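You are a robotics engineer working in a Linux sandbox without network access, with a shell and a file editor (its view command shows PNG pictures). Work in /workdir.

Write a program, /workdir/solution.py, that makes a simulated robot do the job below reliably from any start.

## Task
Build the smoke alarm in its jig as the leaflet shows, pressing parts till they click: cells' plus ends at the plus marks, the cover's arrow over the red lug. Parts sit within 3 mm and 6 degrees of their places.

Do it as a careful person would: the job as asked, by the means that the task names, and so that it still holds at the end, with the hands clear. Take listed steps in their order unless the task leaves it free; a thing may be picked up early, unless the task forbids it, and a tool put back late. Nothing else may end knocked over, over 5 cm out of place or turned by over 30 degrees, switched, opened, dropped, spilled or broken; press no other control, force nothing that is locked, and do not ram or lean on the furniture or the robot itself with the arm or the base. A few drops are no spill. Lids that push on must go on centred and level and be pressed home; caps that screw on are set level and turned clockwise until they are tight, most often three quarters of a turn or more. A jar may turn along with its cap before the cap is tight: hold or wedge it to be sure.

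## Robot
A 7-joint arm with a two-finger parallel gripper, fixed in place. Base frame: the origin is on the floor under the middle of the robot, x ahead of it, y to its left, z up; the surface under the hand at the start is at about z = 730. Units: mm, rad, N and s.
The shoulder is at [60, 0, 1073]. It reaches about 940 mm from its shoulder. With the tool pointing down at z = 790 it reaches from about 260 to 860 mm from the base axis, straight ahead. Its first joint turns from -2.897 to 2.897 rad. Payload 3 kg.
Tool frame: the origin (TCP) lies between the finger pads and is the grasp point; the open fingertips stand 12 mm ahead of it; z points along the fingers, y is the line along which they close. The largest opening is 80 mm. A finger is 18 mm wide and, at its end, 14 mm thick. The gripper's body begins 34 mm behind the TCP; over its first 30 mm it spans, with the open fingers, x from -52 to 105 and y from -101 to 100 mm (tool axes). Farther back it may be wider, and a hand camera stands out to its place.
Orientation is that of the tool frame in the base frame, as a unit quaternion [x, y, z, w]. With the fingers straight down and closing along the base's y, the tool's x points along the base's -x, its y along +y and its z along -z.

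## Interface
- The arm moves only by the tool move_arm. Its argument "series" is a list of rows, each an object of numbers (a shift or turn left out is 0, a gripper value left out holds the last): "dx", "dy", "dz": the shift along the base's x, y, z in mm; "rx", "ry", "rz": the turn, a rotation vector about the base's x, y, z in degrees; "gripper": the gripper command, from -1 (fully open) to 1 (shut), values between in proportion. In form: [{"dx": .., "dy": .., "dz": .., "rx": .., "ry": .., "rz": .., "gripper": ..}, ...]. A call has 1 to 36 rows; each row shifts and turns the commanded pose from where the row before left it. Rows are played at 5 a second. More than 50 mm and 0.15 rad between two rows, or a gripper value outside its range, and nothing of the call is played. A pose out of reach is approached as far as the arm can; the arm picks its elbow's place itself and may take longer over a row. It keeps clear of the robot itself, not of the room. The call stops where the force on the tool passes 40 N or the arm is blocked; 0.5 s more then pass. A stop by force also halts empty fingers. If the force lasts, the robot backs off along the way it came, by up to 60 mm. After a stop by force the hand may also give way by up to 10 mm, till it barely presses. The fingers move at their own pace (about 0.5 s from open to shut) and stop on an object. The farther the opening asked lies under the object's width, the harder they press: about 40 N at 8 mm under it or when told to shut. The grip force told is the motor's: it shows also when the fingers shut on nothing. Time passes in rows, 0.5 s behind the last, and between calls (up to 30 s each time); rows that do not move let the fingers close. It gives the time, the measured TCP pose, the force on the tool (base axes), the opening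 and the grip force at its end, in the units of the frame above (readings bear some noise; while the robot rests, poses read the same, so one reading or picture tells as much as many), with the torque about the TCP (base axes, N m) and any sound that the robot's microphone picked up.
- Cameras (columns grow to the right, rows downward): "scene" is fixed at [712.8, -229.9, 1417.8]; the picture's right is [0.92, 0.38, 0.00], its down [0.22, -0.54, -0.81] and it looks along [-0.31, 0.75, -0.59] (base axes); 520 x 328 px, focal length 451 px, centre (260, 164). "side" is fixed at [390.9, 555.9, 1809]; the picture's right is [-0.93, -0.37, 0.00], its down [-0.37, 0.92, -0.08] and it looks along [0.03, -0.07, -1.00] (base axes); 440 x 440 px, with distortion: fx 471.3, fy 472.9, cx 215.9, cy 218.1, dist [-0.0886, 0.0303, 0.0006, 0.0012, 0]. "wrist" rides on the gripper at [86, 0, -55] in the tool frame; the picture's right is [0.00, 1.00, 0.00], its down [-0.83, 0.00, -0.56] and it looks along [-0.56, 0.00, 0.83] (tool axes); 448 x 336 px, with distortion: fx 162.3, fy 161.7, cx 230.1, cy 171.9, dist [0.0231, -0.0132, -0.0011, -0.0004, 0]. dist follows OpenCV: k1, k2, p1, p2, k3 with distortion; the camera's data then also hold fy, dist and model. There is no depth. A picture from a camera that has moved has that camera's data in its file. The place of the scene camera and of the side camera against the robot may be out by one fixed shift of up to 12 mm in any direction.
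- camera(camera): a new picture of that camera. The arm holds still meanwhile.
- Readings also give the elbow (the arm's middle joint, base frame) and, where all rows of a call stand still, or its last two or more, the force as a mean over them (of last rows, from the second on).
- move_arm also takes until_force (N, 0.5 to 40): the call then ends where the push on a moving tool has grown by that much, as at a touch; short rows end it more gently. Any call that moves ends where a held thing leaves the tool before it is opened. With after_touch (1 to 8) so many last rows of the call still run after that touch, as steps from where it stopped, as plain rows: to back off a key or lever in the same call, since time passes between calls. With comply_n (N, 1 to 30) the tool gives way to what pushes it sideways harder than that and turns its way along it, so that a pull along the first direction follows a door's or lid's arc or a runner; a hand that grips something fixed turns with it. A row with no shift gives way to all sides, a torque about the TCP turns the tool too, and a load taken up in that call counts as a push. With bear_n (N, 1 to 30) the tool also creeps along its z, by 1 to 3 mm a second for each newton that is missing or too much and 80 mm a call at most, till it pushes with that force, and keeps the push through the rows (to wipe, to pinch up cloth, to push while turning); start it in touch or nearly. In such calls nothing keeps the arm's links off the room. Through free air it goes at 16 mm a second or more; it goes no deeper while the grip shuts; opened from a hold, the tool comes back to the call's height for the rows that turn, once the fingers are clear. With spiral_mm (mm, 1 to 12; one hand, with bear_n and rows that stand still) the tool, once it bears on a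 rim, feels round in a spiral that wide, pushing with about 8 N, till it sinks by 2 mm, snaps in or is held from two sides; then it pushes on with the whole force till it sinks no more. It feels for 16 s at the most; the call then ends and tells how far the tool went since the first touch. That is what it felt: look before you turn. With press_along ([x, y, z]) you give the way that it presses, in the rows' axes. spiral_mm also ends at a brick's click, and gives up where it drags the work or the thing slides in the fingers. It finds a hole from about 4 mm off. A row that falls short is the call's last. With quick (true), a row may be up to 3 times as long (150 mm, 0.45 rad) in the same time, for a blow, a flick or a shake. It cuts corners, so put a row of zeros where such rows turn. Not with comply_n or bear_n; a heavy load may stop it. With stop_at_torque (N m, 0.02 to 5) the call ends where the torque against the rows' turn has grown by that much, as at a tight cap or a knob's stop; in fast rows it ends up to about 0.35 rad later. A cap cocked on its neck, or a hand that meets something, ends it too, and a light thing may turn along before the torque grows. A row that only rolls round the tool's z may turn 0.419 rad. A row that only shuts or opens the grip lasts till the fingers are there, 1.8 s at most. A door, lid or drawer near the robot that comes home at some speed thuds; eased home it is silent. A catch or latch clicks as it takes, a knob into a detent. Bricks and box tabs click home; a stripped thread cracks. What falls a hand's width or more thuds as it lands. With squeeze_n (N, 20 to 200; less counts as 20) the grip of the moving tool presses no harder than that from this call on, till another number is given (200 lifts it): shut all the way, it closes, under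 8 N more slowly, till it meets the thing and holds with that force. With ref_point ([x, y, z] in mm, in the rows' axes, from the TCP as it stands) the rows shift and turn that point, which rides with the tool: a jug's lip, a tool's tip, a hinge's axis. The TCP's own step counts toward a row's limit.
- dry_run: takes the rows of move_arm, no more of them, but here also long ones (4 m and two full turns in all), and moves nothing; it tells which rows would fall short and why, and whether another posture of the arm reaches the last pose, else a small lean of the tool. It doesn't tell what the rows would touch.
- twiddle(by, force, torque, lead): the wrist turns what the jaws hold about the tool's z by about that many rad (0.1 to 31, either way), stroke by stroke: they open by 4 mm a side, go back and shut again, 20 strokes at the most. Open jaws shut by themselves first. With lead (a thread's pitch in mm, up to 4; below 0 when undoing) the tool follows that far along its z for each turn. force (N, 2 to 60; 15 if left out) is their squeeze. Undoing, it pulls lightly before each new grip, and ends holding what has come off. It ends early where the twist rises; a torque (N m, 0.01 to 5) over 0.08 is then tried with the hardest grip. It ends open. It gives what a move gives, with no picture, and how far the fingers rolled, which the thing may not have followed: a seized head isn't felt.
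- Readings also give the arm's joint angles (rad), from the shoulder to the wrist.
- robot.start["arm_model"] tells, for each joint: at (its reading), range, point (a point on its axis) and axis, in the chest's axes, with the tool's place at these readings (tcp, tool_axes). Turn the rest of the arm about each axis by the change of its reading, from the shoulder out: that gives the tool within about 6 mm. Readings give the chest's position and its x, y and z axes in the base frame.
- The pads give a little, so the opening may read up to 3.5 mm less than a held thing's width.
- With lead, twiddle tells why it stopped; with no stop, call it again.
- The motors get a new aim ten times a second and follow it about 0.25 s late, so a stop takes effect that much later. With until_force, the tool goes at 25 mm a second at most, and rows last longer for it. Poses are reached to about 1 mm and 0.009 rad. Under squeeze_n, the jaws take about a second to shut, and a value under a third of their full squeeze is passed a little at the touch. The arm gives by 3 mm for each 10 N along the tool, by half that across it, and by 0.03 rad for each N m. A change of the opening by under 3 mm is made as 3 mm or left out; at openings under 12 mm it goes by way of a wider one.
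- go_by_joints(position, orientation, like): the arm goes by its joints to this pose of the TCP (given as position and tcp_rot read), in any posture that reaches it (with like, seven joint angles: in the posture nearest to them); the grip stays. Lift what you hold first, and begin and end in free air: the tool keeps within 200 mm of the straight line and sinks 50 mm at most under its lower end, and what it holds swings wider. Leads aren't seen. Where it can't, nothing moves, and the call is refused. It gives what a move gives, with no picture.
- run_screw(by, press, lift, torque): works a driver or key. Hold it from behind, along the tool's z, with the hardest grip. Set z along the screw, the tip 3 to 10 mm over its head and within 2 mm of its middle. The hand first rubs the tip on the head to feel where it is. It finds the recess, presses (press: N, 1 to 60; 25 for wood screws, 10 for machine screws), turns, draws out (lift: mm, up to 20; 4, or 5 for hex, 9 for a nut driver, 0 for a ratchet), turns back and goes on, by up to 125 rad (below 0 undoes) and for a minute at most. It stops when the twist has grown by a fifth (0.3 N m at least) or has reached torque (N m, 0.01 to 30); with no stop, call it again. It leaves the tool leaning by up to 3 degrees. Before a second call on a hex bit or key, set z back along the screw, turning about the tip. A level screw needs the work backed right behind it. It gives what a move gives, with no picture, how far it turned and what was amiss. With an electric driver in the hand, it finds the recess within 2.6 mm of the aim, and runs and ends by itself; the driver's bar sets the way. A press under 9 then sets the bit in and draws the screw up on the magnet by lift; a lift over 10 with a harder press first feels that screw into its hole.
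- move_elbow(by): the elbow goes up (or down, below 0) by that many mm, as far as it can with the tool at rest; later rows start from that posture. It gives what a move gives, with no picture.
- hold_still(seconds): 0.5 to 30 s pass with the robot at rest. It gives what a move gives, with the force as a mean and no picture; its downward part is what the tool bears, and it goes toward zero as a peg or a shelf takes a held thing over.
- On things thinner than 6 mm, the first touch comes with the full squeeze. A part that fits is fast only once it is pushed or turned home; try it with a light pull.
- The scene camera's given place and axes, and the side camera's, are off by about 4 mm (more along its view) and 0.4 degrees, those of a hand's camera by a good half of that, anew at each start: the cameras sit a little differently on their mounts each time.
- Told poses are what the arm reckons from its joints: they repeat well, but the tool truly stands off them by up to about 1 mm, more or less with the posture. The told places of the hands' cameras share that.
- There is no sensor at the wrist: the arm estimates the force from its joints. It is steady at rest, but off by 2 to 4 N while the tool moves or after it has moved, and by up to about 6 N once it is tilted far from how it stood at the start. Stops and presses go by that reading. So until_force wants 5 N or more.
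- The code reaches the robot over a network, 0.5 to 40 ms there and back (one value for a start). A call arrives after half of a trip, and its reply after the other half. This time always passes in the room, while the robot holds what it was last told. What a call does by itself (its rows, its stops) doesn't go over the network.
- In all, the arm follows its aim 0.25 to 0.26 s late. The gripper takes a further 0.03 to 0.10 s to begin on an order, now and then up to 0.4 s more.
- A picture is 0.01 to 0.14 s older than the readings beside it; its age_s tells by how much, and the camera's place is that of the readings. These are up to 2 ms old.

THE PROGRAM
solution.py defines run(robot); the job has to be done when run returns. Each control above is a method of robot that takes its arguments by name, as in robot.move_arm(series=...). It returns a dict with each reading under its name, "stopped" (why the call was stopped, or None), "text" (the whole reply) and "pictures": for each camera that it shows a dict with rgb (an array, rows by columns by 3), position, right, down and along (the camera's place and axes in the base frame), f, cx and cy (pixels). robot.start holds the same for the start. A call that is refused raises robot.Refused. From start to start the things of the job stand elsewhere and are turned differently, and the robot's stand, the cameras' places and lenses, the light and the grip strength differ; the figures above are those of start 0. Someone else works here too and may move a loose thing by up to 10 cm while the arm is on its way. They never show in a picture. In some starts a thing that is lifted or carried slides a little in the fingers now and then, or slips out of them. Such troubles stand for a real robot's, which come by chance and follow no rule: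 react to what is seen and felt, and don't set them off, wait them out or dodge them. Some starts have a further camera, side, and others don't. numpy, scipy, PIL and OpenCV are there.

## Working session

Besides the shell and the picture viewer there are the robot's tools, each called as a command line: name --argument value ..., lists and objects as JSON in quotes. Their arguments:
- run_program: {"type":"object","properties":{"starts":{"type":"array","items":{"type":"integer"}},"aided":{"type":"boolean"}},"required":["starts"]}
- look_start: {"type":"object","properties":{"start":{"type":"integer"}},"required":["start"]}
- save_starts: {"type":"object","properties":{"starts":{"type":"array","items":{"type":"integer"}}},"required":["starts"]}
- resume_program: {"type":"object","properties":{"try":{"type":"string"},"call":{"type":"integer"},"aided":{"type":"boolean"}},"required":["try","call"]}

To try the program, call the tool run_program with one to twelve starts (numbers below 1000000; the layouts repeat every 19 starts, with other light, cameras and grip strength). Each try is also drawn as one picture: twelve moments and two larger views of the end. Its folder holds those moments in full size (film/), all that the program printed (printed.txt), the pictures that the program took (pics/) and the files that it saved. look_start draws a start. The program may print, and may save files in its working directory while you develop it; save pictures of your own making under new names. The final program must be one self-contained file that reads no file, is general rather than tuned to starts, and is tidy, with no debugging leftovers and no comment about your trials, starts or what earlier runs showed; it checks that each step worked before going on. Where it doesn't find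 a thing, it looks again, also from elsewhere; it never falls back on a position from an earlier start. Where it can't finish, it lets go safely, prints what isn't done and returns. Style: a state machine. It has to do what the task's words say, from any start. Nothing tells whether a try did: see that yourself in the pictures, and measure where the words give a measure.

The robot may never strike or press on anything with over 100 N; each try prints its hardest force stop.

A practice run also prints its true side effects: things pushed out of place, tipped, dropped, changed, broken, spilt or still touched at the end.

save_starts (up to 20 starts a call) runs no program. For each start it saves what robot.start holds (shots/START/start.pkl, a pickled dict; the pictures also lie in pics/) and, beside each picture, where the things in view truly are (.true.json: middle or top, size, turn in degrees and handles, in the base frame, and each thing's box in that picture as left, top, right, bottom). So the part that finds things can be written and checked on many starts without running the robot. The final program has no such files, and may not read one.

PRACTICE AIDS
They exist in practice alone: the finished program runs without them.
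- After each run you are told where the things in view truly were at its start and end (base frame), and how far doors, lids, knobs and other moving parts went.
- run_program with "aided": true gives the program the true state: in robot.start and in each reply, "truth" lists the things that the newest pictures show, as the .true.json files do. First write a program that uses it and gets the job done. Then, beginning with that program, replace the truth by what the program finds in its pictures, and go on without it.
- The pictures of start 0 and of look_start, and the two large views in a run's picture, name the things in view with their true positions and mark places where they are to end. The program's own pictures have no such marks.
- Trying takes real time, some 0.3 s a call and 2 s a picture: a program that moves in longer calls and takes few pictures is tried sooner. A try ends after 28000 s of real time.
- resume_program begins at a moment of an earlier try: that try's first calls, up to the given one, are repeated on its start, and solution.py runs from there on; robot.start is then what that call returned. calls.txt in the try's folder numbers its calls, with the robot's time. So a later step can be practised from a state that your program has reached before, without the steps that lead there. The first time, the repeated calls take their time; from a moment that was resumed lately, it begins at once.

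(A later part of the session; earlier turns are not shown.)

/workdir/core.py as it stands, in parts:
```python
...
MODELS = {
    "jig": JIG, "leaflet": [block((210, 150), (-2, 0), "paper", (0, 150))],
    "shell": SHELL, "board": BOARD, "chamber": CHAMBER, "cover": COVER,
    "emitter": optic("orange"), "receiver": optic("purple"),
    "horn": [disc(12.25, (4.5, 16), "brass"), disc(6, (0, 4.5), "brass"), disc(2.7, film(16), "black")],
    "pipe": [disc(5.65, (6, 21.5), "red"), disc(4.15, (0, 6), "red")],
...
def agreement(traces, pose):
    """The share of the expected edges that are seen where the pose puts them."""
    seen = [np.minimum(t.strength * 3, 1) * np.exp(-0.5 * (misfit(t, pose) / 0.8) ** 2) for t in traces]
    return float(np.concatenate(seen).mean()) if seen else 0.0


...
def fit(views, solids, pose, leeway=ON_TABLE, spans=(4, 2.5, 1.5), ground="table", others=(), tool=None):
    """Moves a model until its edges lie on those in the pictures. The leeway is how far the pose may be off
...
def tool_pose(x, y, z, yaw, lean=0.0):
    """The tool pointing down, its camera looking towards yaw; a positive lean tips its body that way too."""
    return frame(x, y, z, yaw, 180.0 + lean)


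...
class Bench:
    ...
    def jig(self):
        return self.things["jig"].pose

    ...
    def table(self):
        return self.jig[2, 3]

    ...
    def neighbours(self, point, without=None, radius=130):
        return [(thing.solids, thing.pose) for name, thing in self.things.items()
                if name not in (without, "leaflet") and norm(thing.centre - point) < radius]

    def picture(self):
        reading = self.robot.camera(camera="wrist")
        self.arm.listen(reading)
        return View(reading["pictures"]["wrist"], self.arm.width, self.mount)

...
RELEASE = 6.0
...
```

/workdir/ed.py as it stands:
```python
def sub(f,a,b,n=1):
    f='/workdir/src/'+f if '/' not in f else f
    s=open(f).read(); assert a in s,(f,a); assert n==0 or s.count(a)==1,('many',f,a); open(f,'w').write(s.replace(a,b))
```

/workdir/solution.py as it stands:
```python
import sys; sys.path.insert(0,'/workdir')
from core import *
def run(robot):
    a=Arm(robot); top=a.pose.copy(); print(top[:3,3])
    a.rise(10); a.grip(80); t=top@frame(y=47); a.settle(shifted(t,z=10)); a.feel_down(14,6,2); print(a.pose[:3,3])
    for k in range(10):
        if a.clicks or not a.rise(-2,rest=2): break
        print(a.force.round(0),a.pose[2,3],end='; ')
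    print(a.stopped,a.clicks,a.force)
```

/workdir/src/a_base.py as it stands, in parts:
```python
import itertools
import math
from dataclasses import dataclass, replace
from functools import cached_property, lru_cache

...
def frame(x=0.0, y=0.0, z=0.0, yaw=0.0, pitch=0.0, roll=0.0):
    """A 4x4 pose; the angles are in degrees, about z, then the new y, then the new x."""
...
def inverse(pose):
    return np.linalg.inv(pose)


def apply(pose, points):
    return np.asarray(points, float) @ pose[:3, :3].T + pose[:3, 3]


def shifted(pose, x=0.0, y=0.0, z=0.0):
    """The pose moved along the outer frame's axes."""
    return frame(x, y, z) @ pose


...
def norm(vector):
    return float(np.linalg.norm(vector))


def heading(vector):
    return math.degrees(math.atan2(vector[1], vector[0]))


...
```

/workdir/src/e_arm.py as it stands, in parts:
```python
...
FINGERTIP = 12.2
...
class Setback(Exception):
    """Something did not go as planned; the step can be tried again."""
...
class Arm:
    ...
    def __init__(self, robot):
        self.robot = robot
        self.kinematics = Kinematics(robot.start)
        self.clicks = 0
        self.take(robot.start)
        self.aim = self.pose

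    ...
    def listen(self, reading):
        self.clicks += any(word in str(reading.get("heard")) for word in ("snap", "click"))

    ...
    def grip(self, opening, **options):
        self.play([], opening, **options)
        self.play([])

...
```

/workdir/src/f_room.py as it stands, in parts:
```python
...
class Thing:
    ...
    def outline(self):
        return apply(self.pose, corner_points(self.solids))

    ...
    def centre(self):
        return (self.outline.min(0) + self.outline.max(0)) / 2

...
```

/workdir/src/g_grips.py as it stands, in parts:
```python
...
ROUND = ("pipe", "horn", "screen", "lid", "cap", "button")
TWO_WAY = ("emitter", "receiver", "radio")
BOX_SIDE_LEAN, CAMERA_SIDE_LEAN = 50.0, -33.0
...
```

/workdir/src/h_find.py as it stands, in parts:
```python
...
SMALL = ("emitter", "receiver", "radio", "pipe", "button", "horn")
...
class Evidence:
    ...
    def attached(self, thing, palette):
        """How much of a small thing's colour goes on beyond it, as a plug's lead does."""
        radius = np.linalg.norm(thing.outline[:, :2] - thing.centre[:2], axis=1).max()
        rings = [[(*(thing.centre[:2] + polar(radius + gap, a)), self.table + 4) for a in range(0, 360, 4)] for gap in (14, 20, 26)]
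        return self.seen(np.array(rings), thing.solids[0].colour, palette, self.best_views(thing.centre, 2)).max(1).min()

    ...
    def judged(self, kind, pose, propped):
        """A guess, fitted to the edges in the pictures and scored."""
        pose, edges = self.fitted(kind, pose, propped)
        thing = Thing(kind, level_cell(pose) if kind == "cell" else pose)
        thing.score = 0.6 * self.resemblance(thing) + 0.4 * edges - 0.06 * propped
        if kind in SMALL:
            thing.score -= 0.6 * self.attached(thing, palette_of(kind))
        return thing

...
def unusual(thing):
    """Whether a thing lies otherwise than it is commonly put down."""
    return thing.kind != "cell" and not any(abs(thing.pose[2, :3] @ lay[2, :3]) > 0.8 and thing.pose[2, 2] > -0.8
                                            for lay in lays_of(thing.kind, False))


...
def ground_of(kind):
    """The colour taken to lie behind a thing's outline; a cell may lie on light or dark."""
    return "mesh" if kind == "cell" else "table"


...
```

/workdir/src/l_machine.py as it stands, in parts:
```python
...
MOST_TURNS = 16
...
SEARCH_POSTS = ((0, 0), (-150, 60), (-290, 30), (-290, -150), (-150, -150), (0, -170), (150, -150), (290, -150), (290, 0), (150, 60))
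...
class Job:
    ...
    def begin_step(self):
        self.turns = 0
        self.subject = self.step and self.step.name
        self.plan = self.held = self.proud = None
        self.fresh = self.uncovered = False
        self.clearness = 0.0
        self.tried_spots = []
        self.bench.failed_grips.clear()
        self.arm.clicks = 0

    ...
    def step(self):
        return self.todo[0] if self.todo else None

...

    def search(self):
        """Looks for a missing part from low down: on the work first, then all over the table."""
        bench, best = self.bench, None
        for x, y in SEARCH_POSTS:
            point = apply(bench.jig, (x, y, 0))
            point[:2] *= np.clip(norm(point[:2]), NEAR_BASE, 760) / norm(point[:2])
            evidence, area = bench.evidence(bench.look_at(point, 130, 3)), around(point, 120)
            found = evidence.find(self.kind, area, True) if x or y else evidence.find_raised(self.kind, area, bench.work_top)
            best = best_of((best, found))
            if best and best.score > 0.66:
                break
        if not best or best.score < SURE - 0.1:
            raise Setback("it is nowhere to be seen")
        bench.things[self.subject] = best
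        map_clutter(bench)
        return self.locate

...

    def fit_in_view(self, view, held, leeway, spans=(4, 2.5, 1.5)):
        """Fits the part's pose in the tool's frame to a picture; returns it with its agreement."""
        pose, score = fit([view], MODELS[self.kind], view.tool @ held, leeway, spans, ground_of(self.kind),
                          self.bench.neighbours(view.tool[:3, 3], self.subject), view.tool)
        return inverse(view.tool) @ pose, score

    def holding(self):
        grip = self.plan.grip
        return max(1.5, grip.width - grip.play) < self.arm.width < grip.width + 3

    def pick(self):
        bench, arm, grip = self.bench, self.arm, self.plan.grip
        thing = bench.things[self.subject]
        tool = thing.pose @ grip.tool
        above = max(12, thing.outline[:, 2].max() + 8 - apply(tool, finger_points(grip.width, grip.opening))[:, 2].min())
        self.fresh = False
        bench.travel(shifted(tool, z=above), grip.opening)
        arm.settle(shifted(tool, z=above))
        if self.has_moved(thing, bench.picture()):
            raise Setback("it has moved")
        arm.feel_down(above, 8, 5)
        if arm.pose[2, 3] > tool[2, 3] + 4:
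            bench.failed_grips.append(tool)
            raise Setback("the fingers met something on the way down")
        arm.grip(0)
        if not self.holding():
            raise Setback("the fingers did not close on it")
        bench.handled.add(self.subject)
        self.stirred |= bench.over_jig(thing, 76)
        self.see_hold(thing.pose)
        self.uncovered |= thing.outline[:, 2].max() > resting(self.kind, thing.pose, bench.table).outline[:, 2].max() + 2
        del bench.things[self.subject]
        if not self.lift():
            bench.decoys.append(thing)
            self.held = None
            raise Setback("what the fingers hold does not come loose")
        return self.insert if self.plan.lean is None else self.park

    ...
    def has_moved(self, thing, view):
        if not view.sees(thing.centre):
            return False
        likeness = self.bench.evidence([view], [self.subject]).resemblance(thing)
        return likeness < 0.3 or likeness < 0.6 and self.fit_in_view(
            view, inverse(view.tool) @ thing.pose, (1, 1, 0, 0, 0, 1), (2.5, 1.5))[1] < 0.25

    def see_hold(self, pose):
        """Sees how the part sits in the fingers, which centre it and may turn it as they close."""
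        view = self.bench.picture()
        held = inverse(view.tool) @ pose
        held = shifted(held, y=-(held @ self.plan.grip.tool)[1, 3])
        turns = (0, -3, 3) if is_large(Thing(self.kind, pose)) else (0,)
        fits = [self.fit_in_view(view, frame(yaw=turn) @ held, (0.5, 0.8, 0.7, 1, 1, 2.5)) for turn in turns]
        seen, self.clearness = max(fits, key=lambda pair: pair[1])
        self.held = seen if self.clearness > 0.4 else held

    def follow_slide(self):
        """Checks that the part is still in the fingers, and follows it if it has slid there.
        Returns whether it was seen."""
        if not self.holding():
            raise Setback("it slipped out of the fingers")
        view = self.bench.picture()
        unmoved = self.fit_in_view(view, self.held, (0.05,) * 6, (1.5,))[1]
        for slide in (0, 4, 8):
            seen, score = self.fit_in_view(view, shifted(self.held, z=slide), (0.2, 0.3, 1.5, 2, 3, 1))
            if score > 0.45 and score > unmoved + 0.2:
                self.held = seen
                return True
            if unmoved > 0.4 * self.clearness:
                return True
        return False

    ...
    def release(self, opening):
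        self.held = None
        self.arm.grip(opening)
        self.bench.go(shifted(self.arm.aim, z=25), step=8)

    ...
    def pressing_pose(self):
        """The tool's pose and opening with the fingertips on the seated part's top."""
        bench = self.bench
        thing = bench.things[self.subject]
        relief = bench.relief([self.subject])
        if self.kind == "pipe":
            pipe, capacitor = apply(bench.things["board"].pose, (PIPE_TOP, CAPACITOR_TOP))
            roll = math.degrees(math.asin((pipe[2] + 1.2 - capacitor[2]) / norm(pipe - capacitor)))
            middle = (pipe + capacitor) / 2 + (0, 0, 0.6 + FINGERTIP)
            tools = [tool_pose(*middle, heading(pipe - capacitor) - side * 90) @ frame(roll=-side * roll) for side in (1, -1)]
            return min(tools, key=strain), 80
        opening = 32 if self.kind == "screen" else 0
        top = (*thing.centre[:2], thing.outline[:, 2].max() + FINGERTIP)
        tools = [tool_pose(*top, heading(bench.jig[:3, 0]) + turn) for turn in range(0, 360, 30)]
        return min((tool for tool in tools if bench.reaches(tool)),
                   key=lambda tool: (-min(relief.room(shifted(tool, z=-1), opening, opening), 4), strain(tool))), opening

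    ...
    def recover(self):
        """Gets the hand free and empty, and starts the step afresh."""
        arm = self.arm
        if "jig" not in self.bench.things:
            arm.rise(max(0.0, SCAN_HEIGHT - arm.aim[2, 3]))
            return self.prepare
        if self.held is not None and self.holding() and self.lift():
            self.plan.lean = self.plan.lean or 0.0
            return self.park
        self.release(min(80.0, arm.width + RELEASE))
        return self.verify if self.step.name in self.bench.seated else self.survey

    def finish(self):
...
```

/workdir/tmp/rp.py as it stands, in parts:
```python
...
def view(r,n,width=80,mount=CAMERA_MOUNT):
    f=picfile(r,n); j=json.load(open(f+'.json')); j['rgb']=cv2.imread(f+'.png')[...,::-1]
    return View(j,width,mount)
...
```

```bash
cd /workdir; for d in runs/02[678]* runs/030*; do awk -v d=${d#runs/} '/^[0-9]+ (PICK|INSERT|PRESS|PARK) /{s=$2" "$3" "$4} /STOP.*passed its limit/{match($0,/at [0-9]+ N/); print d,$1,s,substr($0,RSTART,RLENGTH)}' $d/log.txt; done | sed 's/ t[0-9]* / /'; echo; for d in runs/02[678]* runs/030*; do awk -v d=${d#runs/} '/^[0-9]+ (PICK|INSERT|PRESS|PARK|VERIFY) /{s=$2" "$3} /heard snap/{gsub(/[\]\[,]/,""); print s,$NF}' $d/log.txt; done | sort -k2,2 -k1,1 -k3,3n | awk '{k=$2" "$1; a[k]=a[k]" "int($3)} END{for(k in a) print k,a[k]}' | sort
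```

```text
027_start42 172 PICK chamber at 48 N
027_start42 173 PICK chamber at 57 N
027_start42 174 PICK chamber at 55 N
027_start42 175 PICK chamber at 56 N
027_start42 245 PICK chamber at 48 N
027_start42 246 PICK chamber at 43 N
027_start42 247 PICK chamber at 53 N
027_start42 248 PICK chamber at 51 N
027_start42 249 PICK chamber at 58 N
027_start42 283 PICK chamber at 52 N
028_start45 211 INSERT emitter at 40 N
030_start51 361 PRESS pipe at 40 N
030_start52 457 PRESS pipe at 43 N
030_start53 238 PICK chamber at 40 N
030_start53 574 PRESS pipe at 42 N
030_start54 439 PRESS pipe at 56 N
030_start54 821 PRESS cover at 70 N
030_start57 441 PICK radio at 70 N

button INSERT  5 8 9 10 11 11 13 13 14 15 15
cap INSERT  14 15 15 16 17 17 18 18 19 19
chamber INSERT  15 17 17 17 18 18 19 19 19 19 19
chamber PRESS  19 20 21 21 22 23 24 24
cover INSERT  17 17 18 19 19 19 20
cover PRESS  5 18 19 21
emitter INSERT  0 0 0 1 2 7 11 12 12 12 12 13 14 14 14 14 16 17
emitter PRESS  -2
first PRESS  0 0 1 2 6 10 10 10 12 13 15 20
horn INSERT  11 13 14 16 16 16 16 17 17 17 17 20
lid INSERT  14 14 15 16 17 17 18 18 18 19 19
lid PRESS  20
pipe PRESS  1 1 2 2 3 5 18 19 20 20 21 21 22 22 23 24
radio INSERT  12 14 15 17 17 18 18 19
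radio PRESS  20 24 24 26
receiver INSERT  1 1 2 2 7 8 9 10 11 11 11 12 13 16 17 17 18 19
receiver PRESS  12
second PRESS  -1 1 2 2 3 3 6 12 14 20
```

```bash
cd /workdir; python3 - <<'E'
from ed import sub
import re
# latch state
sub('e_arm.py','''        self.clicks += any(word in str(reading.get("heard")) for word in ("snap", "click"))''',
'''        """Notes whether the last thing heard was a part snapping in or popping out."""
        for sound in re.findall("snap|click|pop", str(reading.get("heard"))):
            self.latched = sound != "pop"''')
sub('e_arm.py','self.clicks = 0','self.latched = False')
sub('a_base.py','import math\n','import math\nimport re\n')
s=open('src/l_machine.py').read()
s=s.replace('self.arm.clicks = 0','self.arm.latched = False').replace('arm.clicks','arm.latched')
open('src/l_machine.py','w').write(s)
# decoys
sub('h_find.py','        if kind in SMALL:\n','        if kind in SMALL or unusual(thing):\n')
sub('h_find.py','"""How much of a small thing\'s colour goes on beyond it, as a plug\'s lead does."""','"""How much of a thing\'s colour goes on beyond it, as a plug\'s lead or a tray does."""')
# search from where it was lost
sub('l_machine.py','''    def search(self):
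        """Looks for a missing part from low down: on the work first, then all over the table."""
        bench, best = self.bench, None
        for x, y in SEARCH_POSTS:
''','''    def search(self):
        """Looks for a missing part from low down, on the work and all over the table, first where it was lost."""
        bench, best = self.bench, None
        for x, y in sorted(SEARCH_POSTS, key=lambda post: norm(self.lost_at - post)):
''')
sub('l_machine.py','''        self.tried_spots = []
''','''        self.tried_spots = []
        self.lost_at = np.zeros(2)
''')
sub('l_machine.py','''        self.release(min(80.0, arm.width + RELEASE))
        return self.verify if self.step.name in self.bench.seated else self.survey
''','''        dropped = self.held is not None
        if dropped:
            self.lost_at = apply(inverse(self.bench.jig), arm.pose[:3, 3])[:2]
        self.release(min(80.0, arm.width + RELEASE))
        return self.verify if self.step.name in self.bench.seated else self.search if dropped else self.survey
''')
# gentle closing, moved check
sub('l_machine.py','''        if self.has_moved(thing, bench.picture()):''','''        if self.turns < MOST_TURNS / 2 and self.has_moved(thing, bench.picture()):''')
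sub('l_machine.py','''        arm.grip(0)
        if not self.holding():
            raise Setback("the fingers did not close on it")''','''        if grip.width > 8:
            arm.grip(grip.width + 1)
        arm.grip(0)
        if not self.holding():
            raise Setback("the fingers did not close on it")''')
# spin in the fingers
sub('l_machine.py','''    def fit_in_view(self, view, held, leeway, spans=(4, 2.5, 1.5)):
        """Fits the part's pose in the tool's frame to a picture; returns it with its agreement."""
        pose, score = fit([view], MODELS[self.kind], view.tool @ held, leeway, spans, ground_of(self.kind),
                          self.bench.neighbours(view.tool[:3, 3], self.subject), view.tool)
        return inverse(view.tool) @ pose, score
''','''    def fit_in_view(self, view, held, leeway, spans=(4, 2.5, 1.5), turns=(0,)):
        """Fits the part's pose in the tool's frame to a picture, starting from several turns about the fingers;
        returns the best with its agreement."""
        others = self.bench.neighbours(view.tool[:3, 3], self.subject)
        pose, score = max((fit([view], MODELS[self.kind], view.tool @ frame(yaw=turn) @ held, leeway, spans,
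                               ground_of(self.kind), others, view.tool) for turn in turns), key=lambda pair: pair[1])
        return inverse(view.tool) @ pose, score
''')
sub('l_machine.py','''        fits = [self.fit_in_view(view, frame(yaw=turn) @ held, (0.5, 0.8, 0.7, 1, 1, 2.5)) for turn in turns]
        seen, self.clearness = max(fits, key=lambda pair: pair[1])
''','''        seen, self.clearness = self.fit_in_view(view, held, (0.5, 0.8, 0.7, 1, 1, 2.5), turns=turns)
''')
sub('l_machine.py','''        for slide in (0, 4, 8):
            seen, score = self.fit_in_view(view, shifted(self.held, z=slide), (0.2, 0.3, 1.5, 2, 3, 1))
            if score > 0.45 and score > unmoved + 0.2:
''','''        if self.kind in HELD_BY_A_ROUND:
            leeway, turns, gain = (1, 0.3, 1.5, 2, 3, 5), (0, -9, 9, -18, 18), 0.1
        else:
            leeway, turns, gain = (0.2, 0.3, 1.5, 2, 3, 1), (0,), 0.2
        for slide in (0, 4, 8):
            seen, score = self.fit_in_view(view, shifted(self.held, z=slide), leeway, turns=turns)
            if score > 0.45 and score > unmoved + gain:
''')
sub('g_grips.py','''TWO_WAY = (''','''HELD_BY_A_ROUND = ("board", "chamber", "cover")
TWO_WAY = (''')
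# one finger on the cover
sub('l_machine.py','''        opening = 32 if self.kind == "screen" else 0
        top = (*thing.centre[:2], thing.outline[:, 2].max() + FINGERTIP)
        tools = [tool_pose(*top, heading(bench.jig[:3, 0]) + turn) for turn in range(0, 360, 30)]
''','''        opening, asides = {"screen": (32, (0,)), "cover": (80, (-47, 47))}.get(self.kind, (0, (0,)))
        top = (*thing.centre[:2], thing.outline[:, 2].max() + FINGERTIP)
        tools = [tool_pose(*top, heading(bench.jig[:3, 0]) + turn) @ frame(y=aside) for turn in range(0, 360, 30) for aside in asides]
''')
sub('l_machine.py','''        """The tool's pose and opening with the fingertips on the seated part's top."""''','''        """The tool's pose and opening with the fingertips on the seated part's top. The pipe is pressed along with
        the capacitor, so that the board does not tip; the cover with one finger, which softens its snap."""''')
E
grep -n "clicks\|latched" src/*.py; sed -i 's/wrapm(job,.fit_in_view.,lambda r,\*x:/wrapm(job,"fit_in_view",lambda r,*x,**k:/' harness.py; python3 build.py; sed -n '/^class Relief/,$p' src/f_room.py
```

```text
src/e_arm.py:51:        self.latched = False
src/e_arm.py:68:            self.latched = sound != "pop"
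src/k_job.py:11:    clicks: bool = True
src/l_machine.py:36:        self.arm.latched = False
src/l_machine.py:296:        elif self.step.clicks and self.kind != "pipe":
src/l_machine.py:304:        return self.verify if arm.latched else self.press
src/l_machine.py:329:            if arm.latched or arm.pose[2, 3] - tool[2, 3] < IN_SOCKET:
src/l_machine.py:339:            if arm.latched or arm.force[2] > force - 2:
src/l_machine.py:374:            self.push(38 if self.step.clicks else 20)
src/l_machine.py:398:        if self.arm.latched if step.clicks else in_place:
class Relief:
    """The heights of all that stands on the table, against which poses of the hand are checked."""

    def __init__(self, patches, table):
        self.table = table
        self.low = np.min([low for low, _ in patches], axis=0) - 1
        size = np.max([low + maps.shape[1:] for low, maps in patches], axis=0) + 1 - self.low
        self.maps = np.zeros((len(MARGINS), *size), np.float32)
        for low, maps in patches:
            x, y = low - self.low
            window = self.maps[:, x:x + maps.shape[1], y:y + maps.shape[2]]
            np.maximum(window, maps, out=window)

    def heights(self, points, level):
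        """The heights of the things under the points, these things widened by one of the margins."""
        cells = np.clip(np.rint(points[:, :2]).astype(int) - self.low, 0, np.array(self.maps.shape[1:]) - 1)
        return self.maps[level, cells[:, 0], cells[:, 1]]

    def gap(self, points, level):
        return float((points[:, 2] - self.heights(points, level)).min())

    def room(self, tool, width, opening):
        """The widest margin that the hand keeps at a pose, or 0 where it would touch something."""
        body, fingers = apply(tool, HAND_BODY), apply(tool, finger_points(width, opening))
        if body[:, 2].min() < self.table + 2.5 or fingers[:, 2].min() < self.table + 0.3:
            return 0
        kept = 0
        for level, margin in enumerate(MARGINS):
            if self.gap(fingers, level) < 0.5 or self.gap(body, max(level, 2)) < 3:
                break
            kept = margin
        return kept

    def passes(self, body, hanging):
        """Whether the hand's body and what hangs below it are well clear, as for travelling."""
        return (min(body[:, 2].min(), hanging[:, 2].min()) > self.table + 10
                and self.gap(body, -1) > 8 and self.gap(hanging, -2) > 6)
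```

```bash
cd /workdir; printf "import sys; sys.path.insert(0,'/workdir')\nfrom harness import run\n" > solution.py; python3 -c "import harness"
```

```text
(no output)
```

run_program --starts '[59,60,61,62,63,64,65,66,67,68,69,71]' --aided true

```text
start 59: the program ran to its end; ended at 1025 s after 838 calls; force stops 0; side effects: none; picture: runs/035_start59/film.png
truly, at the start (base frame, mm): alarm shell middle [284.0, 741.0, 738.0], turned 54.0 degrees; green circuit board middle [192.0, 634.0, 750.0], turned -49.0 degrees; insect screen middle [522.0, 333.0, 743.0], turned 157.0 degrees; black sensor chamber middle [573.0, 463.0, 735.0], turned -144.0 degrees; orange emitter middle [332.0, 607.0, 734.0], turned -154.0 degrees; purple receiver middle [368.0, 406.0, 734.0], turned 158.0 degrees; brass horn middle [194.0, 481.0, 738.0], turned 92.0 degrees; blue radio module middle [415.0, 394.0, 736.0], turned -1.0 degrees; red light pipe middle [267.0, 578.0, 736.0], turned -133.0 degrees; grey chamber lid middle [392.0, 317.0, 736.0], turned 178.0 degrees; purple cell middle [106.0, 621.0, 740.0], turned -37.0 degrees; purple cell middle [261.0, 496.0, 737.0], turned 82.0 degrees; alarm cover middle [668.0, 380.0, 752.0], turned -40.0 degrees; teal test button middle [465.0, 370.0, 736.0], turned 77.0 degrees; yellow dust cap middle [631.0, 215.0, 744.0], turned 122.0 degrees
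truly, at the end (base frame, mm): alarm shell middle [442.0, 526.0, 748.0], turned -45.0 degrees; green circuit board middle [445.0, 529.0, 757.0], turned -46.0 degrees; insect screen middle [445.0, 529.0, 763.0], turned 179.0 degrees; black sensor chamber middle [445.0, 529.0, 755.0], turned -46.0 degrees; orange emitter middle [439.0, 535.0, 761.0], turned 133.0 degrees; purple receiver middle [451.0, 524.0, 761.0], turned 134.0 degrees; brass horn middle [418.0, 563.0, 758.0], turned 66.0 degrees; blue radio module middle [469.0, 490.0, 760.0], turned -46.0 degrees; red light pipe middle [403.0, 544.0, 761.0], turned 57.0 degrees; grey chamber lid middle [445.0, 529.0, 779.0], turned -169.0 degrees; purple cell middle [479.0, 563.0, 750.0], turned -45.0 degrees; purple cell middle [412.0, 497.0, 750.0], turned -45.0 degrees; alarm cover middle [445.0, 530.0, 769.0], turned -45.0 degrees; teal test button middle [464.0, 483.0, 783.0], turned 88.0 degrees; yellow dust cap middle [445.0, 530.0, 791.0], turned 162.0 degrees; leaflet middle [621.0, 706.0, 863.0], turned -45.0 degrees
left 0 jig [445.  530.6]

start 60: the program ran to its end; ended at 1218 s after 964 calls; force stops 0; side effects: none; picture: runs/035_start60/film.png
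truly, at the start (base frame, mm): alarm shell middle [433.0, 691.0, 738.0], turned -47.0 degrees; green circuit board middle [346.0, 576.0, 751.0], turned 126.0 degrees; insect screen middle [555.0, 251.0, 743.0], turned -116.0 degrees; black sensor chamber middle [412.0, 499.0, 735.0], turned -96.0 degrees; orange emitter middle [611.0, 154.0, 734.0], turned -164.0 degrees; purple receiver middle [588.0, 188.0, 734.0], turned -65.0 degrees; brass horn middle [441.0, 375.0, 738.0], turned 24.0 degrees; blue radio module middle [600.0, 291.0, 736.0], turned 79.0 degrees; red light pipe middle [452.0, 300.0, 736.0], turned 66.0 degrees; grey chamber lid middle [511.0, 335.0, 736.0], turned 96.0 degrees; purple cell middle [217.0, 615.0, 737.0], turned 136.0 degrees; purple cell middle [289.0, 495.0, 740.0], turned 143.0 degrees; alarm cover middle [724.0, 378.0, 752.0], turned -70.0 degrees; teal test button middle [423.0, 434.0, 736.0], turned -137.0 degrees; yellow dust cap middle [680.0, 194.0, 744.0], turned -51.0 degrees; blue plug middle [758.0, 66.0, 737.0], turned 45.0 degrees
truly, at the end (base frame, mm): alarm shell middle [547.0, 492.0, 748.0], turned -45.0 degrees; green circuit board middle [550.0, 495.0, 757.0], turned -44.0 degrees; insect screen middle [550.0, 496.0, 763.0], turned -82.0 degrees; black sensor chamber middle [550.0, 495.0, 755.0], turned -44.0 degrees; orange emitter middle [545.0, 501.0, 761.0], turned 136.0 degrees; purple receiver middle [556.0, 490.0, 761.0], turned 135.0 degrees; brass horn middle [522.0, 528.0, 758.0], turned 28.0 degrees; blue radio module middle [575.0, 456.0, 760.0], turned -44.0 degrees; red light pipe middle [507.0, 509.0, 761.0], turned 121.0 degrees; grey chamber lid middle [550.0, 496.0, 779.0], turned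 112.0 degrees; purple cell middle [517.0, 462.0, 750.0], turned -45.0 degrees; purple cell middle [584.0, 529.0, 750.0], turned -45.0 degrees; alarm cover middle [551.0, 495.0, 769.0], turned -44.0 degrees; teal test button middle [569.0, 449.0, 783.0], turned -147.0 degrees; yellow dust cap middle [551.0, 495.0, 791.0], turned -23.0 degrees; leaflet middle [727.0, 671.0, 863.0], turned -45.0 degrees
left 0 jig [550.7 495.4]

start 61: the program ran to its end; ended at 1088 s after 887 calls; force stops 0; side effects: none; picture: runs/035_start61/film.png
truly, at the start (base frame, mm): alarm shell middle [373.0, 741.0, 738.0], turned -38.0 degrees; green circuit board middle [195.0, 614.0, 751.0], turned -38.0 degrees; insect screen middle [368.0, 447.0, 743.0], turned 28.0 degrees; black sensor chamber middle [336.0, 599.0, 735.0], turned -89.0 degrees; orange emitter middle [460.0, 327.0, 734.0], turned 30.0 degrees; purple receiver middle [586.0, 457.0, 734.0], turned -78.0 degrees; brass horn middle [122.0, 583.0, 738.0], turned 166.0 degrees; blue radio module middle [538.0, 285.0, 736.0], turned 117.0 degrees; red light pipe middle [329.0, 526.0, 736.0], turned -152.0 degrees; grey chamber lid middle [506.0, 230.0, 736.0], turned -138.0 degrees; purple cell middle [243.0, 434.0, 737.0], turned -53.0 degrees; purple cell middle [283.0, 478.0, 737.0], turned -126.0 degrees; alarm cover middle [677.0, 340.0, 752.0], turned 43.0 degrees; teal test button middle [621.0, 196.0, 736.0], turned 158.0 degrees; yellow dust cap middle [355.0, 340.0, 744.0], turned 145.0 degrees; blue plug middle [687.0, 66.0, 737.0], turned 45.0 degrees
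truly, at the end (base frame, mm): alarm shell middle [477.0, 491.0, 748.0], turned -45.0 degrees; green circuit board middle [481.0, 494.0, 757.0], turned -46.0 degrees; insect screen middle [480.0, 494.0, 763.0], turned 5.0 degrees; black sensor chamber middle [481.0, 494.0, 755.0], turned -47.0 degrees; orange emitter middle [475.0, 500.0, 761.0], turned 132.0 degrees; purple receiver middle [486.0, 488.0, 761.0], turned -47.0 degrees; brass horn middle [453.0, 528.0, 758.0], turned 129.0 degrees; blue radio module middle [504.0, 454.0, 760.0], turned 134.0 degrees; red light pipe middle [438.0, 508.0, 761.0], turned 85.0 degrees; grey chamber lid middle [480.0, 494.0, 779.0], turned -125.0 degrees; purple cell middle [514.0, 527.0, 750.0], turned -45.0 degrees; purple cell middle [447.0, 461.0, 750.0], turned -44.0 degrees; alarm cover middle [480.0, 494.0, 769.0], turned -45.0 degrees; teal test button middle [499.0, 447.0, 783.0], turned -173.0 degrees; yellow dust cap middle [480.0, 494.0, 791.0], turned 147.0 degrees; leaflet middle [699.0, 624.0, 863.0], turned -46.0 degrees
left 0 jig [479.7 494.7]

start 62: the program ran to its end; ended at 1631 s after 1229 calls; force stops 4, the hardest at 42 N; side effects: none; picture: runs/035_start62/film.png
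truly, at the start (base frame, mm): alarm shell middle [320.0, 691.0, 738.0], turned 27.0 degrees; green circuit board middle [467.0, 608.0, 745.0], turned -167.0 degrees; insect screen middle [483.0, 342.0, 743.0], turned 93.0 degrees; black sensor chamber middle [361.0, 377.0, 735.0], turned -24.0 degrees; orange emitter middle [307.0, 485.0, 734.0], turned -44.0 degrees; purple receiver middle [643.0, 180.0, 734.0], turned 29.0 degrees; brass horn middle [346.0, 527.0, 738.0], turned 25.0 degrees; blue radio module middle [161.0, 621.0, 736.0], turned 167.0 degrees; red light pipe middle [613.0, 238.0, 736.0], turned -90.0 degrees; grey chamber lid middle [544.0, 290.0, 736.0], turned -163.0 degrees; purple cell middle [126.0, 567.0, 737.0], turned 106.0 degrees; purple cell middle [197.0, 524.0, 743.0], turned 45.0 degrees; alarm cover middle [667.0, 359.0, 752.0], turned -128.0 degrees; teal test button middle [378.0, 300.0, 736.0], turned 109.0 degrees; yellow dust cap middle [564.0, 100.0, 744.0], turned 84.0 degrees
truly, at the end (base frame, mm): green circuit board middle [481.0, 496.0, 757.0], turned -44.0 degrees; insect screen middle [481.0, 496.0, 763.0], turned 121.0 degrees; black sensor chamber middle [481.0, 496.0, 755.0], turned -44.0 degrees; orange emitter middle [475.0, 502.0, 761.0], turned -44.0 degrees; purple receiver middle [486.0, 491.0, 761.0], turned 137.0 degrees; brass horn middle [452.0, 529.0, 758.0], turned 7.0 degrees; blue radio module middle [505.0, 457.0, 760.0], turned 136.0 degrees; red light pipe middle [438.0, 509.0, 761.0], turned 22.0 degrees; grey chamber lid middle [481.0, 496.0, 779.0], turned -150.0 degrees; purple cell middle [514.0, 530.0, 750.0], turned -44.0 degrees; purple cell middle [448.0, 462.0, 750.0], turned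 -44.0 degrees; alarm cover middle [481.0, 496.0, 769.0], turned -26.0 degrees; teal test button middle [500.0, 449.0, 782.0], turned 106.0 degrees; yellow dust cap middle [564.0, 100.0, 744.0], turned 84.0 degrees; leaflet middle [657.0, 671.0, 863.0], turned -45.0 degrees; red plug middle [738.0, 117.0, 737.0], turned 45.0 degrees
left 2 jig [480.6 494. ]

start 63: the program ran to its end; ended at 1391 s after 1096 calls; force stops 0; side effects: none; picture: runs/035_start63/film.png
truly, at the start (base frame, mm): alarm shell middle [590.0, 278.0, 738.0], turned -85.0 degrees; green circuit board middle [446.0, 120.0, 739.0], turned 12.0 degrees; insect screen middle [646.0, 130.0, 743.0], turned -18.0 degrees; black sensor chamber middle [399.0, 199.0, 735.0], turned 179.0 degrees; orange emitter middle [434.0, 20.0, 734.0], turned 110.0 degrees; purple receiver middle [356.0, -153.0, 734.0], turned -97.0 degrees; brass horn middle [343.0, 122.0, 738.0], turned -16.0 degrees; blue radio module middle [655.0, -54.0, 736.0], turned 13.0 degrees; red light pipe middle [463.0, -90.0, 736.0], turned -108.0 degrees; grey chamber lid middle [373.0, -21.0, 736.0], turned 65.0 degrees; purple cell middle [371.0, 336.0, 737.0], turned 80.0 degrees; purple cell middle [445.0, 250.0, 740.0], turned -89.0 degrees; alarm cover middle [539.0, -232.0, 752.0], turned 33.0 degrees; teal test button middle [504.0, -105.0, 736.0], turned -160.0 degrees; yellow dust cap middle [376.0, -330.0, 744.0], turned -172.0 degrees; leaflet middle [789.0, 10.0, 863.0], turned -90.0 degrees
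truly, at the end (base frame, mm): alarm shell middle [535.0, 10.0, 748.0], turned -90.0 degrees; green circuit board middle [540.0, 10.0, 757.0], turned -90.0 degrees; insect screen middle [540.0, 11.0, 763.0], turned 25.0 degrees; black sensor chamber middle [540.0, 10.0, 755.0], turned -90.0 degrees; orange emitter middle [540.0, 18.0, 761.0], turned -90.0 degrees; purple receiver middle [540.0, 2.0, 761.0], turned -90.0 degrees; brass horn middle [544.0, 53.0, 758.0], turned -37.0 degrees; blue radio module middle [529.0, -35.0, 760.0], turned 90.0 degrees; red light pipe middle [520.0, 50.0, 761.0], turned -35.0 degrees; grey chamber lid middle [540.0, 11.0, 779.0], turned 62.0 degrees; purple cell middle [493.0, 10.0, 750.0], turned -90.0 degrees; alarm cover middle [540.0, 10.0, 769.0], turned -90.0 degrees; teal test button middle [520.0, -36.0, 783.0], turned -144.0 degrees; yellow dust cap middle [540.0, 10.0, 791.0], turned -125.0 degrees; leaflet middle [789.0, 10.0, 863.0], turned -90.0 degrees
left 0 jig [539.9  10.6]

start 64: the program ran to its end; ended at 1133 s after 905 calls; force stops 1, the hardest at 43 N; side effects: none; picture: runs/035_start64/film.png
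truly, at the start (base frame, mm): alarm shell middle [375.0, 735.0, 738.0], turned -45.0 degrees; green circuit board middle [388.0, 530.0, 739.0], turned -66.0 degrees; insect screen middle [617.0, 181.0, 743.0], turned 64.0 degrees; black sensor chamber middle [403.0, 380.0, 735.0], turned -135.0 degrees; orange emitter middle [466.0, 641.0, 734.0], turned 175.0 degrees; purple receiver middle [521.0, 351.0, 734.0], turned -64.0 degrees; brass horn middle [202.0, 623.0, 739.0], turned -145.0 degrees; blue radio module middle [491.0, 685.0, 736.0], turned -96.0 degrees; red light pipe middle [321.0, 644.0, 736.0], turned -103.0 degrees; grey chamber lid middle [649.0, 526.0, 736.0], turned -72.0 degrees; purple cell middle [275.0, 589.0, 737.0], turned 138.0 degrees; purple cell middle [263.0, 504.0, 737.0], turned -63.0 degrees; alarm cover middle [675.0, 356.0, 752.0], turned -54.0 degrees; teal test button middle [552.0, 253.0, 736.0], turned -122.0 degrees; yellow dust cap middle [798.0, 230.0, 744.0], turned -70.0 degrees; blue plug middle [723.0, 102.0, 737.0], turned 45.0 degrees
truly, at the end (base frame, mm): alarm shell middle [512.0, 526.0, 748.0], turned -45.0 degrees; green circuit board middle [515.0, 531.0, 757.0], turned -45.0 degrees; black sensor chamber middle [515.0, 531.0, 755.0], turned -45.0 degrees; orange emitter middle [509.0, 536.0, 761.0], turned -46.0 degrees; purple receiver middle [521.0, 525.0, 761.0], turned -46.0 degrees; brass horn middle [487.0, 564.0, 758.0], turned -148.0 degrees; blue radio module middle [539.0, 491.0, 760.0], turned -45.0 degrees; red light pipe middle [472.0, 544.0, 761.0], turned 160.0 degrees; grey chamber lid middle [514.0, 530.0, 779.0], turned -22.0 degrees; purple cell middle [548.0, 563.0, 750.0],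 turned -45.0 degrees; purple cell middle [482.0, 497.0, 750.0], turned -45.0 degrees; alarm cover middle [515.0, 530.0, 769.0], turned -44.0 degrees; teal test button middle [534.0, 484.0, 783.0], turned -109.0 degrees; yellow dust cap middle [515.0, 530.0, 791.0], turned -85.0 degrees; leaflet middle [671.0, 714.0, 863.0], turned -45.0 degrees
left 0 jig [514.7 530.4]

start 65: the program ran to its end; ended at 1136 s after 933 calls; force stops 0; side effects: none; picture: runs/035_start65/film.png
truly, at the start (base frame, mm): alarm shell middle [341.0, 554.0, 738.0], turned -47.0 degrees; green circuit board middle [309.0, 324.0, 745.0], turned -13.0 degrees; insect screen middle [448.0, 58.0, 743.0], turned 78.0 degrees; black sensor chamber middle [343.0, 363.0, 735.0], turned -93.0 degrees; orange emitter middle [372.0, 262.0, 734.0], turned -46.0 degrees; purple receiver middle [464.0, 184.0, 734.0], turned -59.0 degrees; brass horn middle [512.0, 165.0, 738.0], turned 16.0 degrees; blue radio module middle [406.0, 217.0, 736.0], turned -92.0 degrees; red light pipe middle [429.0, 492.0, 736.0], turned -22.0 degrees; grey chamber lid middle [548.0, 91.0, 736.0], turned 10.0 degrees; purple cell middle [167.0, 524.0, 737.0], turned 2.0 degrees; purple cell middle [275.0, 500.0, 737.0], turned 98.0 degrees; alarm cover middle [689.0, 216.0, 752.0], turned -45.0 degrees; teal test button middle [450.0, 242.0, 736.0], turned -180.0 degrees; yellow dust cap middle [661.0, 36.0, 744.0], turned -81.0 degrees; blue plug middle [687.0, -75.0, 737.0], turned 45.0 degrees
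truly, at the end (base frame, mm): alarm shell middle [477.0, 350.0, 748.0], turned -45.0 degrees; green circuit board middle [480.0, 355.0, 757.0], turned -45.0 degrees; insect screen middle [480.0, 354.0, 763.0], turned 130.0 degrees; black sensor chamber middle [480.0, 355.0, 755.0], turned -45.0 degrees; orange emitter middle [475.0, 360.0, 761.0], turned -45.0 degrees; purple receiver middle [486.0, 349.0, 761.0], turned 135.0 degrees; brass horn middle [453.0, 388.0, 758.0], turned 32.0 degrees; blue radio module middle [505.0, 315.0, 760.0], turned -45.0 degrees; red light pipe middle [438.0, 368.0, 761.0], turned -52.0 degrees; grey chamber lid middle [480.0, 354.0, 779.0], turned 50.0 degrees; purple cell middle [514.0, 387.0, 750.0], turned -45.0 degrees; purple cell middle [447.0, 321.0, 750.0], turned -45.0 degrees; alarm cover middle [481.0, 354.0, 769.0], turned -44.0 degrees; teal test button middle [500.0, 308.0, 783.0], turned -165.0 degrees; yellow dust cap middle [481.0, 354.0, 791.0], turned -38.0 degrees; leaflet middle [640.0, 536.0, 863.0], turned -47.0 degrees
left 0 jig [480.3 354.5]

start 66: the program ran to its end; ended at 1111 s after 873 calls; force stops 1, the hardest at 40 N; side effects: none; picture: runs/035_start66/film.png
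truly, at the start (base frame, mm): alarm shell middle [178.0, 675.0, 738.0], turned 119.0 degrees; green circuit board middle [26.0, 581.0, 739.0], turned -130.0 degrees; insect screen middle [492.0, 135.0, 743.0], turned -149.0 degrees; black sensor chamber middle [225.0, 464.0, 735.0], turned 59.0 degrees; orange emitter middle [239.0, 524.0, 734.0], turned 89.0 degrees; purple receiver middle [259.0, 408.0, 734.0], turned 53.0 degrees; brass horn middle [364.0, 263.0, 738.0], turned -167.0 degrees; blue radio module middle [332.0, 606.0, 736.0], turned -134.0 degrees; red light pipe middle [386.0, 315.0, 736.0], turned 40.0 degrees; grey chamber lid middle [629.0, 205.0, 736.0], turned -111.0 degrees; purple cell middle [57.0, 523.0, 743.0], turned 45.0 degrees; purple cell middle [280.0, 583.0, 737.0], turned -96.0 degrees; alarm cover middle [539.0, 302.0, 752.0], turned 135.0 degrees; teal test button middle [243.0, 362.0, 736.0], turned -104.0 degrees; yellow dust cap middle [407.0, 169.0, 744.0], turned -43.0 degrees; leaflet middle [528.0, 625.0, 863.0], turned -47.0 degrees
truly, at the end (base frame, mm): alarm shell middle [371.0, 456.0, 748.0], turned -45.0 degrees; green circuit board middle [376.0, 460.0, 757.0], turned -45.0 degrees; insect screen middle [376.0, 460.0, 763.0], turned -104.0 degrees; orange emitter middle [370.0, 465.0, 761.0], turned -44.0 degrees; brass horn middle [348.0, 493.0, 758.0], turned -157.0 degrees; red light pipe middle [333.0, 473.0, 761.0], turned -125.0 degrees; grey chamber lid middle [376.0, 460.0, 779.0], turned -69.0 degrees; alarm cover middle [375.0, 460.0, 769.0], turned -46.0 degrees; teal test button middle [393.0, 413.0, 783.0], turned -130.0 degrees; yellow dust cap middle [375.0, 460.0, 791.0], turned -13.0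 degrees; leaflet middle [528.0, 625.0, 863.0], turned -47.0 degrees
left 0 jig [374.7 459.8]

start 67: the program did not end by itself; ended at 209 s after 141 calls; force stops 0; side effects: none; picture: runs/035_start67/film.png
truly, at the start (base frame, mm): alarm shell middle [315.0, 628.0, 738.0], turned -132.0 degrees; green circuit board middle [202.0, 562.0, 750.0], turned -45.0 degrees; insect screen middle [428.0, 314.0, 743.0], turned -137.0 degrees; black sensor chamber middle [69.0, 564.0, 735.0], turned 71.0 degrees; orange emitter middle [454.0, 224.0, 734.0], turned -3.0 degrees; purple receiver middle [332.0, 354.0, 734.0], turned 161.0 degrees; brass horn middle [124.0, 614.0, 738.0], turned -94.0 degrees; blue radio module middle [277.0, 377.0, 736.0], turned 93.0 degrees; red light pipe middle [191.0, 470.0, 736.0], turned 104.0 degrees; grey chamber lid middle [371.0, 268.0, 736.0], turned 74.0 degrees; purple cell middle [138.0, 528.0, 745.0], turned 12.0 degrees; purple cell middle [271.0, 445.0, 737.0], turned -106.0 degrees; alarm cover middle [594.0, 320.0, 752.0], turned -47.0 degrees; teal test button middle [494.0, 139.0, 736.0], turned -102.0 degrees; yellow dust cap middle [588.0, 108.0, 744.0], turned -83.0 degrees
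truly, at the end (base frame, mm): alarm shell middle [443.0, 456.0, 748.0], turned -46.0 degrees; green circuit board middle [447.0, 460.0, 757.0], turned -46.0 degrees; insect screen middle [428.0, 314.0, 743.0], turned -137.0 degrees; black sensor chamber middle [69.0, 564.0, 735.0], turned 71.0 degrees; orange emitter middle [454.0, 224.0, 734.0], turned -3.0 degrees; purple receiver middle [332.0, 354.0, 734.0], turned 161.0 degrees; brass horn middle [124.0, 614.0, 738.0], turned -94.0 degrees; blue radio module middle [277.0, 377.0, 736.0], turned 93.0 degrees; red light pipe middle [191.0, 470.0, 736.0], turned 104.0 degrees; grey chamber lid middle [371.0, 268.0, 736.0], turned 74.0 degrees; purple cell middle [138.0, 528.0, 745.0], turned 12.0 degrees; purple cell middle [271.0, 445.0, 737.0], turned -106.0 degrees; alarm cover middle [594.0, 320.0, 752.0], turned -47.0 degrees; teal test button middle [494.0, 139.0, 736.0], turned -102.0 degrees; yellow dust cap middle [588.0, 108.0, 744.0], turned -83.0 degrees; leaflet middle [629.0, 624.0, 863.0], turned -47.0 degrees

start 68: the program ran to its end; ended at 1256 s after 980 calls; force stops 0; side effects: none; picture: runs/035_start68/film.png
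truly, at the start (base frame, mm): alarm shell middle [310.0, 713.0, 738.0], turned -42.0 degrees; green circuit board middle [226.0, 513.0, 747.0], turned 50.0 degrees; insect screen middle [639.0, 182.0, 743.0], turned -163.0 degrees; black sensor chamber middle [181.0, 654.0, 735.0], turned -41.0 degrees; orange emitter middle [617.0, 296.0, 734.0], turned -108.0 degrees; purple receiver middle [532.0, 600.0, 734.0], turned 160.0 degrees; brass horn middle [395.0, 620.0, 738.0], turned -159.0 degrees; blue radio module middle [321.0, 484.0, 736.0], turned 58.0 degrees; red light pipe middle [292.0, 437.0, 736.0], turned 101.0 degrees; grey chamber lid middle [502.0, 324.0, 736.0], turned 62.0 degrees; purple cell middle [137.0, 609.0, 737.0], turned 18.0 degrees; purple cell middle [168.0, 562.0, 744.0], turned -130.0 degrees; alarm cover middle [710.0, 351.0, 752.0], turned -43.0 degrees; teal test button middle [424.0, 295.0, 736.0], turned 107.0 degrees; yellow dust cap middle [625.0, 458.0, 744.0], turned 170.0 degrees
truly, at the end (base frame, mm): alarm shell middle [478.0, 491.0, 748.0], turned -46.0 degrees; green circuit board middle [481.0, 494.0, 757.0], turned -46.0 degrees; insect screen middle [482.0, 494.0, 763.0], turned -118.0 degrees; black sensor chamber middle [481.0, 494.0, 755.0], turned -44.0 degrees; orange emitter middle [476.0, 500.0, 761.0], turned -45.0 degrees; purple receiver middle [487.0, 488.0, 761.0], turned -44.0 degrees; brass horn middle [454.0, 527.0, 758.0], turned 180.0 degrees; blue radio module middle [505.0, 454.0, 760.0], turned -46.0 degrees; red light pipe middle [439.0, 508.0, 761.0], turned 26.0 degrees; grey chamber lid middle [482.0, 494.0, 779.0], turned 74.0 degrees; purple cell middle [515.0, 527.0, 750.0],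 turned -46.0 degrees; purple cell middle [448.0, 462.0, 750.0], turned -45.0 degrees; alarm cover middle [481.0, 495.0, 769.0], turned -45.0 degrees; teal test button middle [500.0, 448.0, 783.0], turned 109.0 degrees; yellow dust cap middle [481.0, 495.0, 791.0], turned 170.0 degrees; leaflet middle [657.0, 671.0, 863.0], turned -45.0 degrees
left 0 jig [481.  494.8]

start 69: the program ran to its end; ended at 1332 s after 1102 calls; force stops 2, the hardest at 40 N; side effects: none; picture: runs/035_start69/film.png
truly, at the start (base frame, mm): alarm shell middle [265.0, 719.0, 738.0], turned -42.0 degrees; green circuit board middle [218.0, 563.0, 748.0], turned 151.0 degrees; insect screen middle [411.0, 232.0, 743.0], turned 25.0 degrees; black sensor chamber middle [313.0, 423.0, 735.0], turned 1.0 degrees; orange emitter middle [561.0, 510.0, 734.0], turned 68.0 degrees; purple receiver middle [350.0, 373.0, 734.0], turned -135.0 degrees; brass horn middle [205.0, 411.0, 738.0], turned -60.0 degrees; blue radio module middle [343.0, 320.0, 736.0], turned 140.0 degrees; red light pipe middle [253.0, 349.0, 736.0], turned -36.0 degrees; grey chamber lid middle [402.0, 342.0, 736.0], turned -103.0 degrees; purple cell middle [87.0, 612.0, 737.0], turned -39.0 degrees; purple cell middle [137.0, 483.0, 737.0], turned 70.0 degrees; alarm cover middle [595.0, 377.0, 752.0], turned 135.0 degrees; teal test button middle [259.0, 456.0, 736.0], turned -58.0 degrees; yellow dust cap middle [525.0, 199.0, 744.0], turned -94.0 degrees
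truly, at the end (base frame, mm): alarm shell middle [406.0, 491.0, 748.0], turned -45.0 degrees; green circuit board middle [410.0, 495.0, 757.0], turned -45.0 degrees; insect screen middle [410.0, 496.0, 763.0], turned 58.0 degrees; black sensor chamber middle [410.0, 495.0, 755.0], turned -45.0 degrees; orange emitter middle [404.0, 501.0, 761.0], turned 134.0 degrees; purple receiver middle [416.0, 490.0, 761.0], turned 134.0 degrees; brass horn middle [383.0, 529.0, 758.0], turned -79.0 degrees; blue radio module middle [434.0, 456.0, 760.0], turned 134.0 degrees; red light pipe middle [367.0, 510.0, 761.0], turned 137.0 degrees; grey chamber lid middle [410.0, 496.0, 779.0], turned -89.0 degrees; purple cell middle [377.0, 462.0, 750.0], turned -46.0 degrees; purple cell middle [443.0, 528.0, 750.0], turned -46.0 degrees; alarm cover middle [410.0, 495.0, 769.0], turned -45.0 degrees; teal test button middle [429.0, 448.0, 783.0], turned -80.0 degrees; yellow dust cap middle [410.0, 495.0, 791.0], turned -60.0 degrees; leaflet middle [586.0, 671.0, 863.0], turned -45.0 degrees
left 0 jig [410.2 494.9]

start 71: the program ran to its end; ended at 1151 s after 893 calls; force stops 0; side effects: none; picture: runs/035_start71/film.png
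truly, at the start (base frame, mm): alarm shell middle [246.0, 726.0, 738.0], turned -48.0 degrees; green circuit board middle [128.0, 647.0, 748.0], turned -58.0 degrees; insect screen middle [572.0, 174.0, 743.0], turned -116.0 degrees; black sensor chamber middle [392.0, 645.0, 735.0], turned 124.0 degrees; orange emitter middle [233.0, 570.0, 734.0], turned -44.0 degrees; purple receiver middle [528.0, 106.0, 734.0], turned -106.0 degrees; brass horn middle [286.0, 456.0, 738.0], turned 139.0 degrees; blue radio module middle [69.0, 569.0, 736.0], turned -40.0 degrees; red light pipe middle [454.0, 303.0, 736.0], turned -88.0 degrees; grey chamber lid middle [331.0, 353.0, 736.0], turned 83.0 degrees; purple cell middle [32.0, 548.0, 737.0], turned 144.0 degrees; purple cell middle [219.0, 493.0, 737.0], turned 32.0 degrees; alarm cover middle [561.0, 397.0, 752.0], turned -30.0 degrees; teal test button middle [526.0, 210.0, 736.0], turned -40.0 degrees; yellow dust cap middle [692.0, 318.0, 744.0], turned 54.0 degrees
truly, at the end (base frame, mm): alarm shell middle [406.0, 492.0, 748.0], turned -45.0 degrees; green circuit board middle [410.0, 496.0, 757.0], turned -45.0 degrees; insect screen middle [410.0, 497.0, 763.0], turned -75.0 degrees; black sensor chamber middle [410.0, 496.0, 755.0], turned -45.0 degrees; orange emitter middle [404.0, 502.0, 761.0], turned -45.0 degrees; purple receiver middle [415.0, 490.0, 761.0], turned -45.0 degrees; brass horn middle [382.0, 529.0, 758.0], turned 119.0 degrees; blue radio module middle [434.0, 456.0, 760.0], turned -45.0 degrees; red light pipe middle [367.0, 510.0, 761.0], turned -180.0 degrees; grey chamber lid middle [410.0, 497.0, 779.0], turned 86.0 degrees; purple cell middle [443.0, 529.0, 750.0], turned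 -45.0 degrees; purple cell middle [377.0, 462.0, 750.0], turned -45.0 degrees; alarm cover middle [410.0, 495.0, 769.0], turned -44.0 degrees; teal test button middle [429.0, 449.0, 783.0], turned -11.0 degrees; yellow dust cap middle [410.0, 495.0, 791.0], turned -154.0 degrees; leaflet middle [575.0, 670.0, 863.0], turned -45.0 degrees
left 0 jig [409.6 495.8]
```

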